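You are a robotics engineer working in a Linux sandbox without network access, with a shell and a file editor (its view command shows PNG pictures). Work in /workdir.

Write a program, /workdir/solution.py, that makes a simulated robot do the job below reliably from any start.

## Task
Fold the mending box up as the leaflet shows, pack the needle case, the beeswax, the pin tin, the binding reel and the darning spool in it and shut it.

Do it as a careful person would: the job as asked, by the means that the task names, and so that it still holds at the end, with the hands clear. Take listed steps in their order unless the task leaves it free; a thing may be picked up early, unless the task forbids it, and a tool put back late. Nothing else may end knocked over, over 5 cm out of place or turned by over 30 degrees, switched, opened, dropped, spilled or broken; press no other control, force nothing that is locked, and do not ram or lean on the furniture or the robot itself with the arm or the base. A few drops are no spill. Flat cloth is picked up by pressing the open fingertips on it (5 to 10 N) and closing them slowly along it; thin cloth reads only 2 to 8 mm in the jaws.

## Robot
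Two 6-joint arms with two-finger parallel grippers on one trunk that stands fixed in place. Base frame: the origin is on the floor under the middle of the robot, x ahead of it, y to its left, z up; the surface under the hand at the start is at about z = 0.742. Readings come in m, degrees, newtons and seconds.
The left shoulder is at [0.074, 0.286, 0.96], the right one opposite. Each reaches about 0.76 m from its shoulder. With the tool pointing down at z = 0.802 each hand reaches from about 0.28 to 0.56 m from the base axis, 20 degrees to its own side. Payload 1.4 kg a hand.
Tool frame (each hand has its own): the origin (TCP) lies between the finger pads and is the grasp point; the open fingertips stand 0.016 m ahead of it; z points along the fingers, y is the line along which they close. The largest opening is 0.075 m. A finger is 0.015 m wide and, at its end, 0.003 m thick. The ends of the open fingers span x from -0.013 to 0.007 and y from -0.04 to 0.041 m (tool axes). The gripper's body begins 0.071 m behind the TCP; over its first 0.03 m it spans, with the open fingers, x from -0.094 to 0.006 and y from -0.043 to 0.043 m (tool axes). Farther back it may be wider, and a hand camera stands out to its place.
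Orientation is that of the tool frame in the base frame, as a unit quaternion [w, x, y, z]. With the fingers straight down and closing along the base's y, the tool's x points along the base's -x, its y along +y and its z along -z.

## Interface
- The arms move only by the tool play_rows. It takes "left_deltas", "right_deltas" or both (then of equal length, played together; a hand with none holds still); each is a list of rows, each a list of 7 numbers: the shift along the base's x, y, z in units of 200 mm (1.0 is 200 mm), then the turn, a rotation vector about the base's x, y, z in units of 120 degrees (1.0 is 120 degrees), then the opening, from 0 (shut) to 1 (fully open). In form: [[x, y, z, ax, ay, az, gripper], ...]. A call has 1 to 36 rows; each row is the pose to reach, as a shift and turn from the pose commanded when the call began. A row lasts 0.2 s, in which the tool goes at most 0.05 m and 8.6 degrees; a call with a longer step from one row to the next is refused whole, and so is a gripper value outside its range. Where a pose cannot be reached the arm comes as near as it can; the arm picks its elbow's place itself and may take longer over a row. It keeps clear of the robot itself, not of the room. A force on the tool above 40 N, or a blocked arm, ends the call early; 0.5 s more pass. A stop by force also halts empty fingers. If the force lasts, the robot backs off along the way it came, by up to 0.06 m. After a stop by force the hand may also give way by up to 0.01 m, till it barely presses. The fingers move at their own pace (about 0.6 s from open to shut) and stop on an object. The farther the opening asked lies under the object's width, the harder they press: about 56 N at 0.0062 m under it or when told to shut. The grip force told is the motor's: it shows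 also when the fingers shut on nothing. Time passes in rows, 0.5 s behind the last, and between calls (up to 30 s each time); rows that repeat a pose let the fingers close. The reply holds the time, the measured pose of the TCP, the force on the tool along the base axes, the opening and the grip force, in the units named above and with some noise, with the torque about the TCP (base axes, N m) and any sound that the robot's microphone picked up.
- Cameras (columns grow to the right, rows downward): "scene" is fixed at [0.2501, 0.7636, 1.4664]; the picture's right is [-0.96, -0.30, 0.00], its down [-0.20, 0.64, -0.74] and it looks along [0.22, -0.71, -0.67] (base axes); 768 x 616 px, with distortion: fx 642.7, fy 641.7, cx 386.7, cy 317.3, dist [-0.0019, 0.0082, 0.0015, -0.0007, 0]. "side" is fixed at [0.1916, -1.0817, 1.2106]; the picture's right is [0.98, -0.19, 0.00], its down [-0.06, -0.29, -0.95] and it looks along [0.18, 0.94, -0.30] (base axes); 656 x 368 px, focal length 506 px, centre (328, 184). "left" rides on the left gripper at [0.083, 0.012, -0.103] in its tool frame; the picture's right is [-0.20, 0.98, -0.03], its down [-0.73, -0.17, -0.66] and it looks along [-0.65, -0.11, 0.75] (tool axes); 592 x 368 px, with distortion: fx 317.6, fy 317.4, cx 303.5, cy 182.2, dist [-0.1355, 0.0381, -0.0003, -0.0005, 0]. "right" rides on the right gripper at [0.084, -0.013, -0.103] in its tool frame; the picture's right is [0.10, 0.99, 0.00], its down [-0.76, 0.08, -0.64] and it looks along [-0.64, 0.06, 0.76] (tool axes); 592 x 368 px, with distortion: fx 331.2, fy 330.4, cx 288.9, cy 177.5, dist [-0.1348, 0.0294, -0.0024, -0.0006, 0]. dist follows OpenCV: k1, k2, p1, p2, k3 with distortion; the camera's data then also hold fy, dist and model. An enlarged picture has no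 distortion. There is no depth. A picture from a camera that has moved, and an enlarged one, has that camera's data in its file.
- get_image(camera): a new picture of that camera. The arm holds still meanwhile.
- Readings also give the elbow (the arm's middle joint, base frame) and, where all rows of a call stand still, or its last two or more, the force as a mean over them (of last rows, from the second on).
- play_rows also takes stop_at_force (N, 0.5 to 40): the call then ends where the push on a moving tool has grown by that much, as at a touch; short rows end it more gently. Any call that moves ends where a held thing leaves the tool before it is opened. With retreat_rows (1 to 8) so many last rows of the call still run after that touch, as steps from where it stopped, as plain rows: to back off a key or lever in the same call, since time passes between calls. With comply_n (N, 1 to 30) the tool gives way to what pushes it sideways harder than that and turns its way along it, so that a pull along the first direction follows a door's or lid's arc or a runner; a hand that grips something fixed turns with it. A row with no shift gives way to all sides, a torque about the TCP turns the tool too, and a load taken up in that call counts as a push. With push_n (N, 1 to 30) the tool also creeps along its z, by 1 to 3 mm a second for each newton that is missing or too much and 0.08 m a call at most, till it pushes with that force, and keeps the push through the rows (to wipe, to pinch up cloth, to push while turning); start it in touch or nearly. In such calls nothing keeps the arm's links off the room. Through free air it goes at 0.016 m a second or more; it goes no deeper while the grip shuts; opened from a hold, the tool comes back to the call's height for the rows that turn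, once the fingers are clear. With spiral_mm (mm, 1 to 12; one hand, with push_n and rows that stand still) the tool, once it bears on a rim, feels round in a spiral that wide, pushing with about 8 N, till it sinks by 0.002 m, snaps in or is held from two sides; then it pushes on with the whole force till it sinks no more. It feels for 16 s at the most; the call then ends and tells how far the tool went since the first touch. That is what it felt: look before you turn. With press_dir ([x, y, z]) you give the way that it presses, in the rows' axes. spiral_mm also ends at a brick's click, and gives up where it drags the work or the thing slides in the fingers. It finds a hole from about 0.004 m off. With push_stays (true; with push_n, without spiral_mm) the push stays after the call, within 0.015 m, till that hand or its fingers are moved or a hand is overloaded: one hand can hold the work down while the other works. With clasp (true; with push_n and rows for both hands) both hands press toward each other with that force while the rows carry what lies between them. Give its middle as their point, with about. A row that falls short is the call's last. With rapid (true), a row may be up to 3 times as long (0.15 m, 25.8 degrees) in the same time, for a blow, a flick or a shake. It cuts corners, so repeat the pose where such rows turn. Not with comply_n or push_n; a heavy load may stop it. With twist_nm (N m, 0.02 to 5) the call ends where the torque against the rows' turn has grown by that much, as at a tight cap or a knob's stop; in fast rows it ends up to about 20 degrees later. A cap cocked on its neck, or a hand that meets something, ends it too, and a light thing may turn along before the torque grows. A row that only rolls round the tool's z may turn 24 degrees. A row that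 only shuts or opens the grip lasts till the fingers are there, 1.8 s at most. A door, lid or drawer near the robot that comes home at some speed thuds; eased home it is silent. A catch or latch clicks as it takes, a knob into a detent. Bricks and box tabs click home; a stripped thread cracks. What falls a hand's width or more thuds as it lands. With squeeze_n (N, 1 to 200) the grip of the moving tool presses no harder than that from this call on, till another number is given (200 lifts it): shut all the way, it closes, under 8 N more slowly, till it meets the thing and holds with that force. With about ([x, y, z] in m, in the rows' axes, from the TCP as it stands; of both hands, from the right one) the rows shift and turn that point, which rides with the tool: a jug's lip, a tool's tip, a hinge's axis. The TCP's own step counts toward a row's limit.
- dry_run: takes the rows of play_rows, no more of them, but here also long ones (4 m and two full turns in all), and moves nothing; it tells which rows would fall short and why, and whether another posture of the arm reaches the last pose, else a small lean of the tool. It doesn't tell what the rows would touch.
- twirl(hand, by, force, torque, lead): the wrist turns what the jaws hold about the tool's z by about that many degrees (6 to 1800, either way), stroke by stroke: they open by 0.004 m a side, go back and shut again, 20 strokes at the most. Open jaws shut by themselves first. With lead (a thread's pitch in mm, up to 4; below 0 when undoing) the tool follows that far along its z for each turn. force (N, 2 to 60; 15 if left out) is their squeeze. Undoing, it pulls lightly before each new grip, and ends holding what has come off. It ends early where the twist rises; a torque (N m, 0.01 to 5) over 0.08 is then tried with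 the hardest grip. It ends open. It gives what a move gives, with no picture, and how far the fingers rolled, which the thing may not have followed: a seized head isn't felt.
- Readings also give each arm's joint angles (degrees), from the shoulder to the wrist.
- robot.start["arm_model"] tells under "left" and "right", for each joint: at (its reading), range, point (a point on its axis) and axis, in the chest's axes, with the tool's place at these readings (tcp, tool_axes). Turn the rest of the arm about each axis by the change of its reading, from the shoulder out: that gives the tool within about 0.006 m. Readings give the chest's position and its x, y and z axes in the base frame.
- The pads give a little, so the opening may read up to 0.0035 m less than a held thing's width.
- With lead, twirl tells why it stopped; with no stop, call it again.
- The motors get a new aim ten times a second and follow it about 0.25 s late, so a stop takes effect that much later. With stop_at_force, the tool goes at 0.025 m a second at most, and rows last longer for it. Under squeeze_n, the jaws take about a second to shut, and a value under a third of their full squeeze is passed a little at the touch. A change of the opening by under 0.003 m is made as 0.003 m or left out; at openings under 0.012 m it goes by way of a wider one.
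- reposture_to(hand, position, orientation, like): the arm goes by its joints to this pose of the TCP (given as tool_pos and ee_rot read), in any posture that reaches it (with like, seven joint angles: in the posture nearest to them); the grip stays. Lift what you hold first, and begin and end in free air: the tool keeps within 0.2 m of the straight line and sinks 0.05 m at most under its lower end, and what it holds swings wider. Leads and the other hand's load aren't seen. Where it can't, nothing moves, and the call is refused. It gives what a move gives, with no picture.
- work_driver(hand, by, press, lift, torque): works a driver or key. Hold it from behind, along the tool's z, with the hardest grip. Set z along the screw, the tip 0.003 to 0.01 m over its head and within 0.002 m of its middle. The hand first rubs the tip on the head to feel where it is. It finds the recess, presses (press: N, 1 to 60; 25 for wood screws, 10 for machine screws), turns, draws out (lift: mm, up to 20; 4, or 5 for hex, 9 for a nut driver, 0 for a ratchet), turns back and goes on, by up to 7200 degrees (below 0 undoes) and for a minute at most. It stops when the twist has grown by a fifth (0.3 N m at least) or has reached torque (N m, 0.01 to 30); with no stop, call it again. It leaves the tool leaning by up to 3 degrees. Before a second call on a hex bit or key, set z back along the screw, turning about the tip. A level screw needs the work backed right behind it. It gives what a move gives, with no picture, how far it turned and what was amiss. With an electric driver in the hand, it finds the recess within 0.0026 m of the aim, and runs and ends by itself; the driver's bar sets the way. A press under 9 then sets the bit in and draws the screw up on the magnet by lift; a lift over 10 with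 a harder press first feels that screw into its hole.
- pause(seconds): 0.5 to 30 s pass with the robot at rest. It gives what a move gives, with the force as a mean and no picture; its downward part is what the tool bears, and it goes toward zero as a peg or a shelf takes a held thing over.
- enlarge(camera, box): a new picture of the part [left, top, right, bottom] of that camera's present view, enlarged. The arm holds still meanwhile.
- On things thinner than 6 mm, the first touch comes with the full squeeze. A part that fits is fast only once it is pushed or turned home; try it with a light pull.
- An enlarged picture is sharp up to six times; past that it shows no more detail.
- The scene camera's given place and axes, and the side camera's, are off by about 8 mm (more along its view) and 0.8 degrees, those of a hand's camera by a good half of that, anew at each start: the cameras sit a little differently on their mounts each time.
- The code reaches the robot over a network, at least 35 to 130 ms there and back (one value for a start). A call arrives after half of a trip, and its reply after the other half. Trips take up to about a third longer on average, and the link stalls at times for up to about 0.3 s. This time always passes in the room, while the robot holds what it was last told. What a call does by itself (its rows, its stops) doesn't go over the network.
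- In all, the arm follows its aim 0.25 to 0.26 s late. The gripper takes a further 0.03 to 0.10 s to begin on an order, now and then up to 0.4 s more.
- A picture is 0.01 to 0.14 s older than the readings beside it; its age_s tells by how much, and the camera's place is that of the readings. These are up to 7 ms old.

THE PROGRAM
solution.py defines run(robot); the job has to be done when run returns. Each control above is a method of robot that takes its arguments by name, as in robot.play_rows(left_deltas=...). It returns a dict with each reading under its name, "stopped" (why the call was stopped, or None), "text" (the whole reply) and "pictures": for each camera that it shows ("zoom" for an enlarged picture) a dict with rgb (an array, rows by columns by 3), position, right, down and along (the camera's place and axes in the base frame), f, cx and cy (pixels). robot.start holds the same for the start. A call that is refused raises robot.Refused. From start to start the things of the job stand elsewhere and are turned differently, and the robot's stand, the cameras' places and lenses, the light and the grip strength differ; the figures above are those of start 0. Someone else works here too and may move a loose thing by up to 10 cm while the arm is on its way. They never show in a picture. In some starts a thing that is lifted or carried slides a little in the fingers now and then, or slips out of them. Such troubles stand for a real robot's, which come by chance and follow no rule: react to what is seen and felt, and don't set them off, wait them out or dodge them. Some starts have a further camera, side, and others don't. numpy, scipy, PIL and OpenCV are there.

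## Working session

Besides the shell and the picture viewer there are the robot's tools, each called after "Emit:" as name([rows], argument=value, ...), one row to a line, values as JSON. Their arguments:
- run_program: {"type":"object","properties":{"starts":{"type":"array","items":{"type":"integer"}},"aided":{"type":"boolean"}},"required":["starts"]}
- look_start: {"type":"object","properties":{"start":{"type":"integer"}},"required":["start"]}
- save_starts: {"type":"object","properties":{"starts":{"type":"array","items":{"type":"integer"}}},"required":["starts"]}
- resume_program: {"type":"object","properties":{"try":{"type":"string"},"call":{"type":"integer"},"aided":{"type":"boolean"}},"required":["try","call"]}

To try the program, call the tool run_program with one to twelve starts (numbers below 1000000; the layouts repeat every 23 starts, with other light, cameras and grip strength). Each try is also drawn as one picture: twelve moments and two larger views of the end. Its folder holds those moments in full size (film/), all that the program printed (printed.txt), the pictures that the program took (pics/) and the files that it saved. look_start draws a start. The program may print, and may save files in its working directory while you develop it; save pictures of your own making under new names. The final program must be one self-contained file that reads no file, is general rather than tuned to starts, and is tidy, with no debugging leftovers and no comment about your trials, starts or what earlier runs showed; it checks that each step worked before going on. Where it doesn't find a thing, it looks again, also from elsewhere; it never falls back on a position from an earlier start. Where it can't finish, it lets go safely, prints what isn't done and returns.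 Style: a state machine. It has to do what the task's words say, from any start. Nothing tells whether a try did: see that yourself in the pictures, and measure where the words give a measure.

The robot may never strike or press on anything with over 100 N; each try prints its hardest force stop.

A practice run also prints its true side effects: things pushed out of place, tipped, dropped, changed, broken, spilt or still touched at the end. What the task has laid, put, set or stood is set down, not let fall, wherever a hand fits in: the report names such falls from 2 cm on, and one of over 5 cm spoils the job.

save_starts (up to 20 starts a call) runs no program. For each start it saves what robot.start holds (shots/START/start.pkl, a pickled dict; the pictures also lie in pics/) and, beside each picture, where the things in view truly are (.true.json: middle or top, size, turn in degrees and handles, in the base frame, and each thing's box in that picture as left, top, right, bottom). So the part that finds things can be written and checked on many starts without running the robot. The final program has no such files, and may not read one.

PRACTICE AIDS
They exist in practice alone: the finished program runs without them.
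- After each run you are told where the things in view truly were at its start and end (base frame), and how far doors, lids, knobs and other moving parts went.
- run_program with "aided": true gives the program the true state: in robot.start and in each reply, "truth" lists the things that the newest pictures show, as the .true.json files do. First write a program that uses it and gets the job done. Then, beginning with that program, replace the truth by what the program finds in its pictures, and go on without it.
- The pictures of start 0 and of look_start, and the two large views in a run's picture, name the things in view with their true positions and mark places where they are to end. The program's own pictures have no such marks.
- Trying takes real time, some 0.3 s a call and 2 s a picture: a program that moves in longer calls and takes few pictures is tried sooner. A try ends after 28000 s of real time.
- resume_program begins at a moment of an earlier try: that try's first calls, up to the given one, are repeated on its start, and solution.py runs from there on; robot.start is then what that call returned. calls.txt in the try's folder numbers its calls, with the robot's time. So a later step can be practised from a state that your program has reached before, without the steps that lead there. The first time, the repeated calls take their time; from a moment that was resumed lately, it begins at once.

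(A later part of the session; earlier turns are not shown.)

View /tmp/m.png

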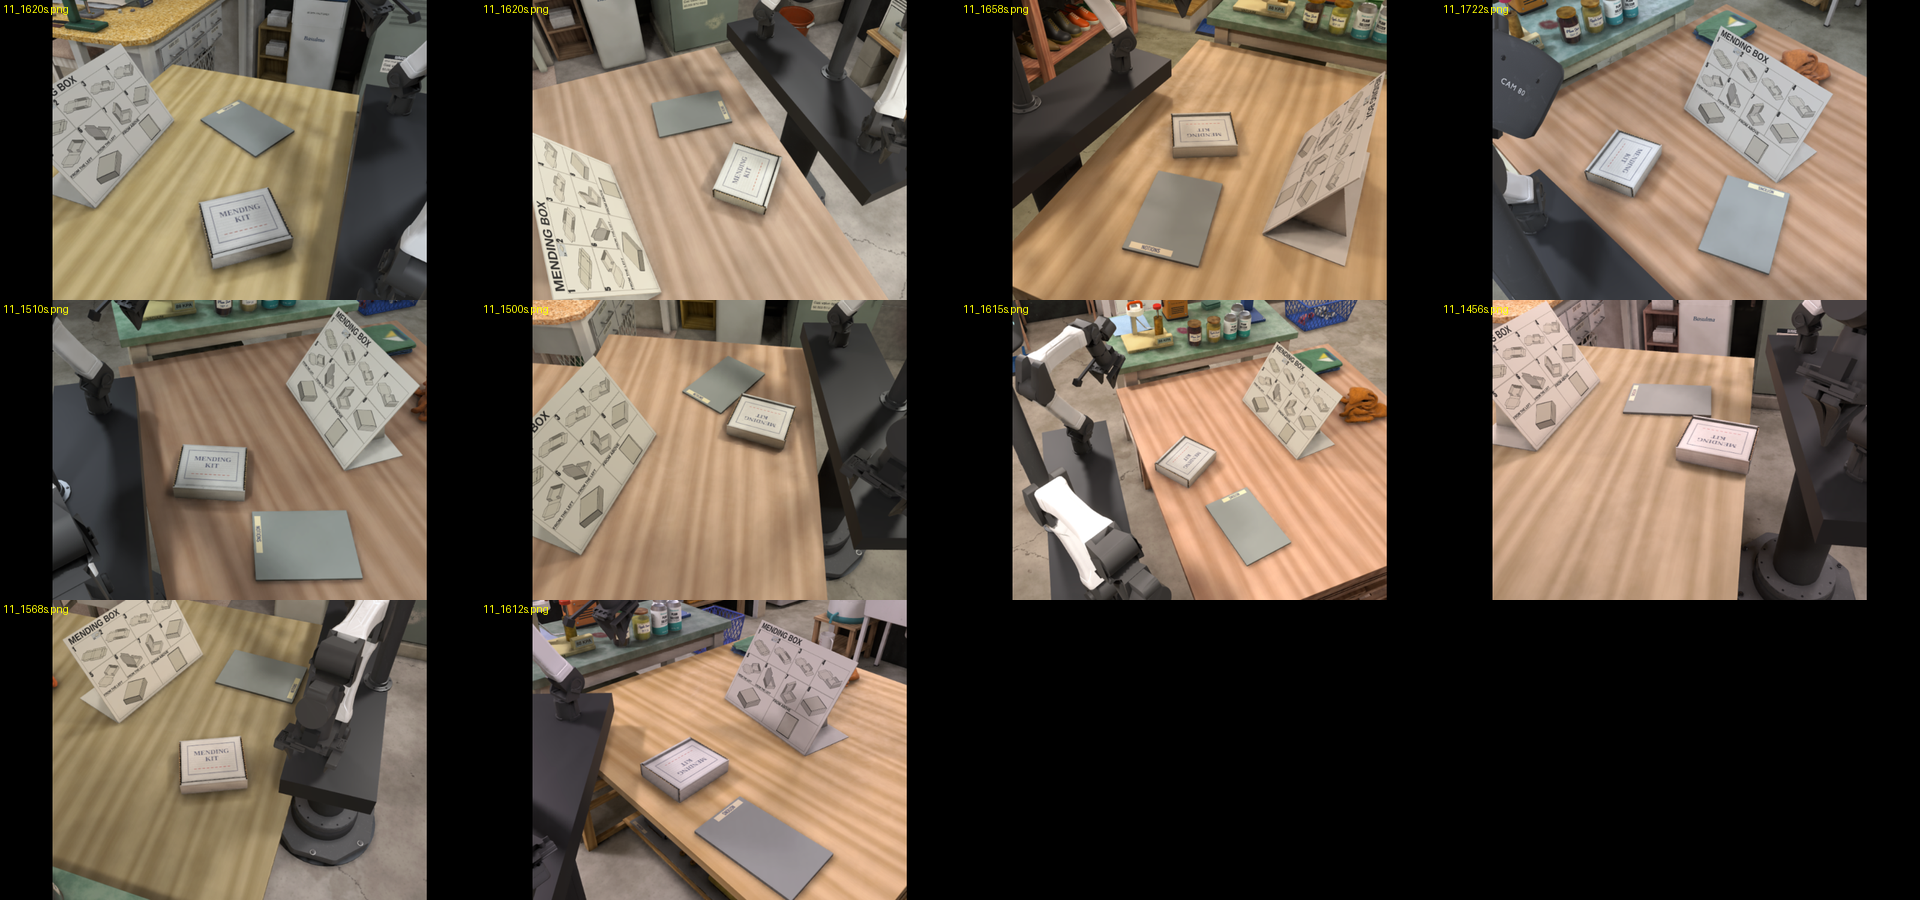

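View /workdir/runs/076_start325/film.png

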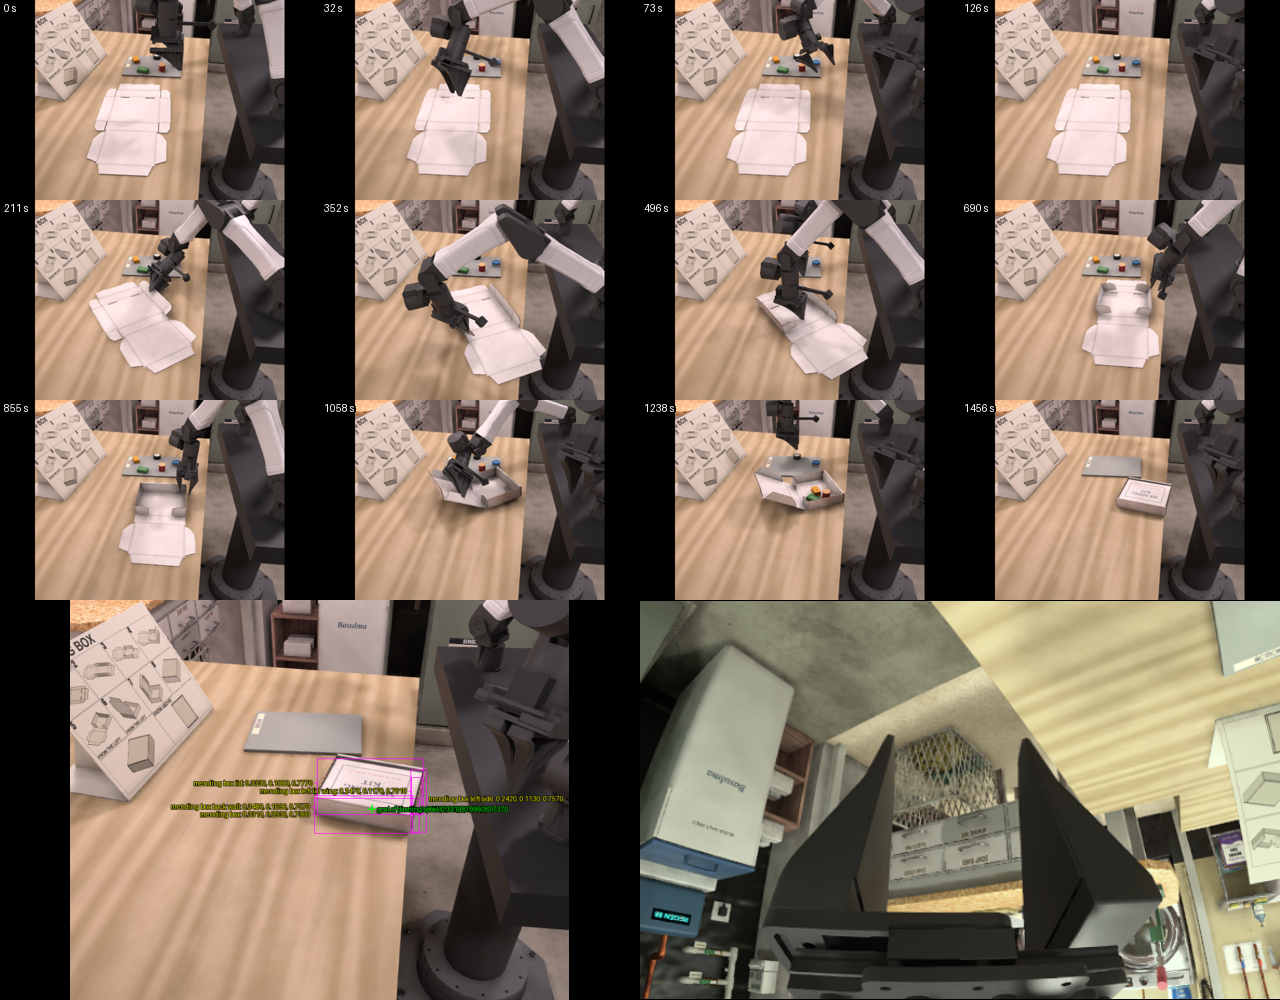

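```bash
cd /workdir && cat src/job.py | grep -v '#D$'
```

```text
# ---------------------------------------------------------------------------------------------
# The job, as a state machine. After every action the next state is read from what was seen.
# ---------------------------------------------------------------------------------------------

POSTURES = [dict(tilt=tilt, bearing=bearing, roll=roll, follow=follow) for tilt, step in ((0, 360), (20, 60), (40, 45))
            for bearing in range(0, 360, step) for roll in range(0, 360, 45) for follow in (0, 0.7)]
State = namedtuple('State', 'task due action tries')


class Job(Hands):
    def __init__(self, robot):
        super().__init__(robot)
        self.ready, self.upset = False, False
        self.squared, self.packed, self.bends, self.tries = set(), set(), {}, Counter()

    def states(self):
        """The states in the leaflet's order: the task, whether it is still due, its action, and how often that may run."""
        def open_tray(due):
            return lambda: not self.box.locked and due()

        return [State('clear the hands', lambda: self.upset, self.recover, 30),
                State('find the box', lambda: not self.ready, self.prepare, 3),
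                State('raise the side walls', open_tray(self.low_sides), self.raise_side, 16),
                State('fold in the ears', self.open_ears, self.fold_ear, 14),
                State('raise the front wall', open_tray(lambda: self.under(14, ['front'])), lambda: self.rock('front', [65], 0), 5),
                State('square the side walls', open_tray(lambda: set(SIDES) - self.squared), self.square_side, 14),
                State('lock the front wall', lambda: not self.box.locked, self.roll_front, 6),
                State('press the tabs home', lambda: self.clicks < 2 and self.tries['press the tabs home'] < 4, self.seat_tabs, 4),
                State('raise the back wall', lambda: self.under(22, ['back']), self.raise_back, 5),
                State('fold the wings and the flap', lambda: self.open_wings() or self.box['flap'] < 42, self.fold_edge, 18),
                State('pack the items', lambda: len(self.packed) < len(KINDS), self.pack, 20),
                State('spread the side walls', lambda: self.tries['spread the side walls'] < 4 and self.tight_sides(), self.spread_side, 4),
                State('shut the lid', lambda: not self.box.shut, self.shut, 6)]

    def run(self):
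        """Go from state to state till nothing is due, or a state has had its tries or runs into the same trouble again and again."""
        troubles = Counter()
        while state := next((state for state in self.states() if state.due()), None):
            if self.tries[state.task] == state.tries or max(troubles.values(), default=0) > 6:
                break
            self.tries[state.task] += 1
            try:
                state.action()
                self.setbacks *= state.action == self.recover
            except Exception as trouble:
                troubles[state.task, str(trouble)] += 1
                self.upset, self.setbacks = True, self.setbacks + 1
        with suppress(Stuck, self.robot.Refused):
            self.let_go()
        if state:
            print('Not done: %s.' % ', '.join(state.task for state in self.states()[1:] if state.due()))
            print(*('Trouble in trying to %s: %s.' % pair for pair in troubles), sep='\n')
        else:
            print('The box is folded, packed and shut.')

    def under(self, angle, creases):
        return [name for name in creases if self.box[name] < angle]

    def low_sides(self):
        """The side walls that are yet to be raised; one that has just sprung back a little too far gets one more go."""
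        return [side for side in SIDES if len(self.under(50, ears_of(side))) == 2
                and self.box[side] < (83 if side in self.worked and self.tries[side] < 3 else 70)]

    def open_ears(self):
        """The ears that are neither folded in nor held by the wall behind them."""
        return [ear for ear in self.under(80, EARS)
                if self.under(40, ['front' if ear.startswith('ear') else 'back']) and ear in self.box.loose]

    def open_wings(self):
        """The wings that are not yet square to the lid; after many goes a little less has to do."""
        return self.under(82 if self.tries['fold the wings and the flap'] < 11 else 72, WINGS)

    def tight_sides(self):
        """The side walls that lean in so far that a wing might land on them."""
        return [side for side, wing in zip(SIDES, WINGS)
                if self.box[side] > np.interp(self.box[wing], (84, 90), (89.6, 91)) and not self.box.shut]

    def overbend(self, crease, usual, wanted):
        """How far to bend a crease: farther than last time, if it then sprang back a little too far."""
        short, most = wanted - self.box[crease], usual + max(20 - 7 * self.setbacks, 0)
        return np.clip(self.bends.get(crease, 0) + min(short, 10), usual, most) if short < 22 else usual

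    def bend(self, steps):
        before, plan = self.box, self.work(steps)
        crease = plan.step.worked[0]
        self.bends[crease] = plan.option.get('angle', 0)
        self.tries[crease] += 1
        if self.box[crease] < min(before[crease] + 5, 60):
            raise Stuck('the crease %s has not bent' % crease)

    def recover(self):
        self.let_go()
        if self.ready:
            self.survey(*self.worked)
        self.upset = False

    def prepare(self):
        self.find_blank()
        self.map_ground([self.fixed_shot(min(self.fixed))])
        shots = [shot for arm in self.arms for shot in self.calibrate(arm)]
        for y in (0.35, 0.1, -0.1):
            shots += self.view_from(vec(0.42, y, self.table), 0.42)
        self.park(*self.arms)
        self.refind_blank()
        self.map_ground(shots + [self.fixed_shot(min(self.fixed))])
        self.seek_items(KINDS)
        self.ground.mark_board(self.items.values())
        self.ready = True

    def raise_side(self):
        """A flat side wall gives no hold; so one of its ears is lifted first, and the wall swung up by that in two goes."""
        steps = []
        for side in self.low_sides():
            ears = ears_of(side)
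            if self.box[side] < 25 and len(self.under(18, ears)) == 2:
                near = [(x, y) for x, y in FLOOR if x * hand_of(side) >= 0 or self.setbacks > 2]  # The blank pivots on a far pin.
                steps += [Step(ear_lift, choices(ear=[ear], flip=FLIPS, misses=[self.tries[ear]]), [ear], pin=(20, near)) for ear in ears]
            else:
                ear = max(ears, key=self.box.angles.get)
                angle, backward, dwell = (85, 0, 0) if self.box[side] < 25 else (152, 12, 10)
                options = choices(ear=[ear], twist=(0, 12, 24, 36), skew=range(-50, 71, 15), flip=FLIPS, angle=[angle], backward=[backward])
                steps.append(Step(side_fold, options, [side, ear], dwell))
        self.bend(steps)

    def fold_ear(self):
        self.bend([Step(ear_fold, [dict(posture, ear=ear, angle=self.overbend(ear, 153, 89)) for posture in POSTURES],
                        [ear], 8, (12, FLOOR))
                   for ear in self.open_ears()])
        self.squared.clear()

    def rock(self, crease, angles, dwell):
        options = choices(crease=[crease], side=SIDES, along=(40, 28), skew=(0, 10, 20, 30, 38, 42, 46), flip=FLIPS, angle=angles)
        self.bend([Step(rocking, options, [crease], dwell)])

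    def raise_back(self):
        self.rock('back', (90, 84, 78), 10)

    def square_side(self):
        steps = [carry_step([side], [], [95], worked=[side], dwell=5) for side in SIDES if side not in self.squared]
        self.squared.update(self.work(steps).step.worked)

    def roll_front(self):
        """The narrow top cannot be told from the inner wall by sight, but it is always the first to bend."""
        curl = self.box['top'] + self.box['inner']
        top = min(0.9 * curl, 56)
        self.box = self.box.bent(top=top, inner=curl - top)
        self.squared, self.clicks = set(), 0
        options = choices(x=(-30, 0, 30), skew=(-40, -20, 0, 20, 40), flip=FLIPS, tilt=(20, 30, 40))
        try:
            self.work([Step(rolling, options, ['front', 'inner'], pin=(25, list(itertools.product((-50, -25, 0, 25, 50), (10, 35)))))])
        except Cramped:
            self.raise_back()  # With its lid off the table the carton needs less room.
        except Stuck:
            self.box = self.box.bent(top=min(self.box['top'], 45))
            raise

    def seat_tabs(self):
        x, force = [(0, 22), (50, 26), (-50, 26), (0, 30)][self.tries['press the tabs home'] - 1]
        self.work([Step(seating, choices(x=[x], force=[force], skew=(-20, 0, 20), roll=range(0, 360, 30)), ['front'])])

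    def fold_edge(self):
        """Wings take two goes, as the wrist cannot turn far enough for one. If a wall has pushed one out again, the first may do."""
        def step(panel, angle, dwell):
            sinks = [22 * (panel == 'flap')] if self.packed else (0, 20, 40) if panel == 'flap' else (0, 25)
            return Step(edge_fold, choices(panel=[panel], along=(-40, 40), skew=range(-60, 61, 15), flip=FLIPS, twist=(0, 18, 35),
                                           sink=sinks, angle=[angle]), [panel], dwell)

        steps = [step('flap', self.overbend('flap', 108, 52), 0)] if self.box['flap'] < 42 else []
        for wing in self.open_wings():
            first = self.box[wing] < 30 or self.packed and self.bends.get(wing) == 150
            steps.append(step(wing, 100, 0) if first else step(wing, 150, 10 if self.tries[wing] < 2 else 25))
        self.bend(steps)

    def pack(self):
        """Pack the item that is hardest to reach; after the last one, see that all lie where the lid can shut over them."""
        self.worked, left = (), [name for name in KINDS if name not in self.packed]
        found = set(left) - set(self.seek_items(left)) or set(left) & set(self.items)  # The lid may hide one that was seen before.
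        if not found:
            raise Stuck('the %s is nowhere to be seen' % left[0])
        found = sorted(found, key=lambda name: -min(np.linalg.norm(self.items[name].T[:3, 3] - arm.base) for arm in self.arms))
        name = found[self.setbacks // 3 % len(found)]  # Where one item keeps giving trouble, a neighbour may be in the way.
        try:
            self.transfer(name)
        except Cramped:
            if not stowed(self.box, self.items[name]):
                raise
        self.packed.add(name)
        if len(self.packed) == len(KINDS):
            unseen = self.spot_items(KINDS, self.view_from(self.box.at(0, 0), 0.26))
            if unseen:
                self.seek_items(unseen)
            self.packed = {name for name, item in self.items.items() if stowed(self.box, item)}
            self.survey()

    def spread_side(self):
        self.work([carry_step(self.tight_sides(), [])])

    def shut(self):
        def team_at(*terms):
            if self.box not in stocks:
                stocks[self.box] = [Repertoire(self.box, step) for step in steps]
            return self.duet(stocks[self.box][0], stocks[self.box][1:], *terms)

        stocks, skews = {}, range(-45, 46, 15)
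        steps = [Step(lid_push, choices(x=(-30, 0, 30), tilt=(30, 40, 52), bearing=range(120, 241, 20), roll=(-30, 0, 30, 150, 180, 210))),
                 Step(steadying, choices(depth=(8, 10, 13), skew=skews, flip=FLIPS)),
                 Step(tucking, choices(x=(-25, 0, 25), skew=skews, flip=FLIPS))]
        push, hold, tuck = self.arrange(team_at)
        self.worked = ('back', 'lid', 'flap')
        self.lower_lid(push, hold)
        self.tuck_flap(push, tuck)
        self.survey(*self.worked)


def run(robot):
    Job(robot).run()
```

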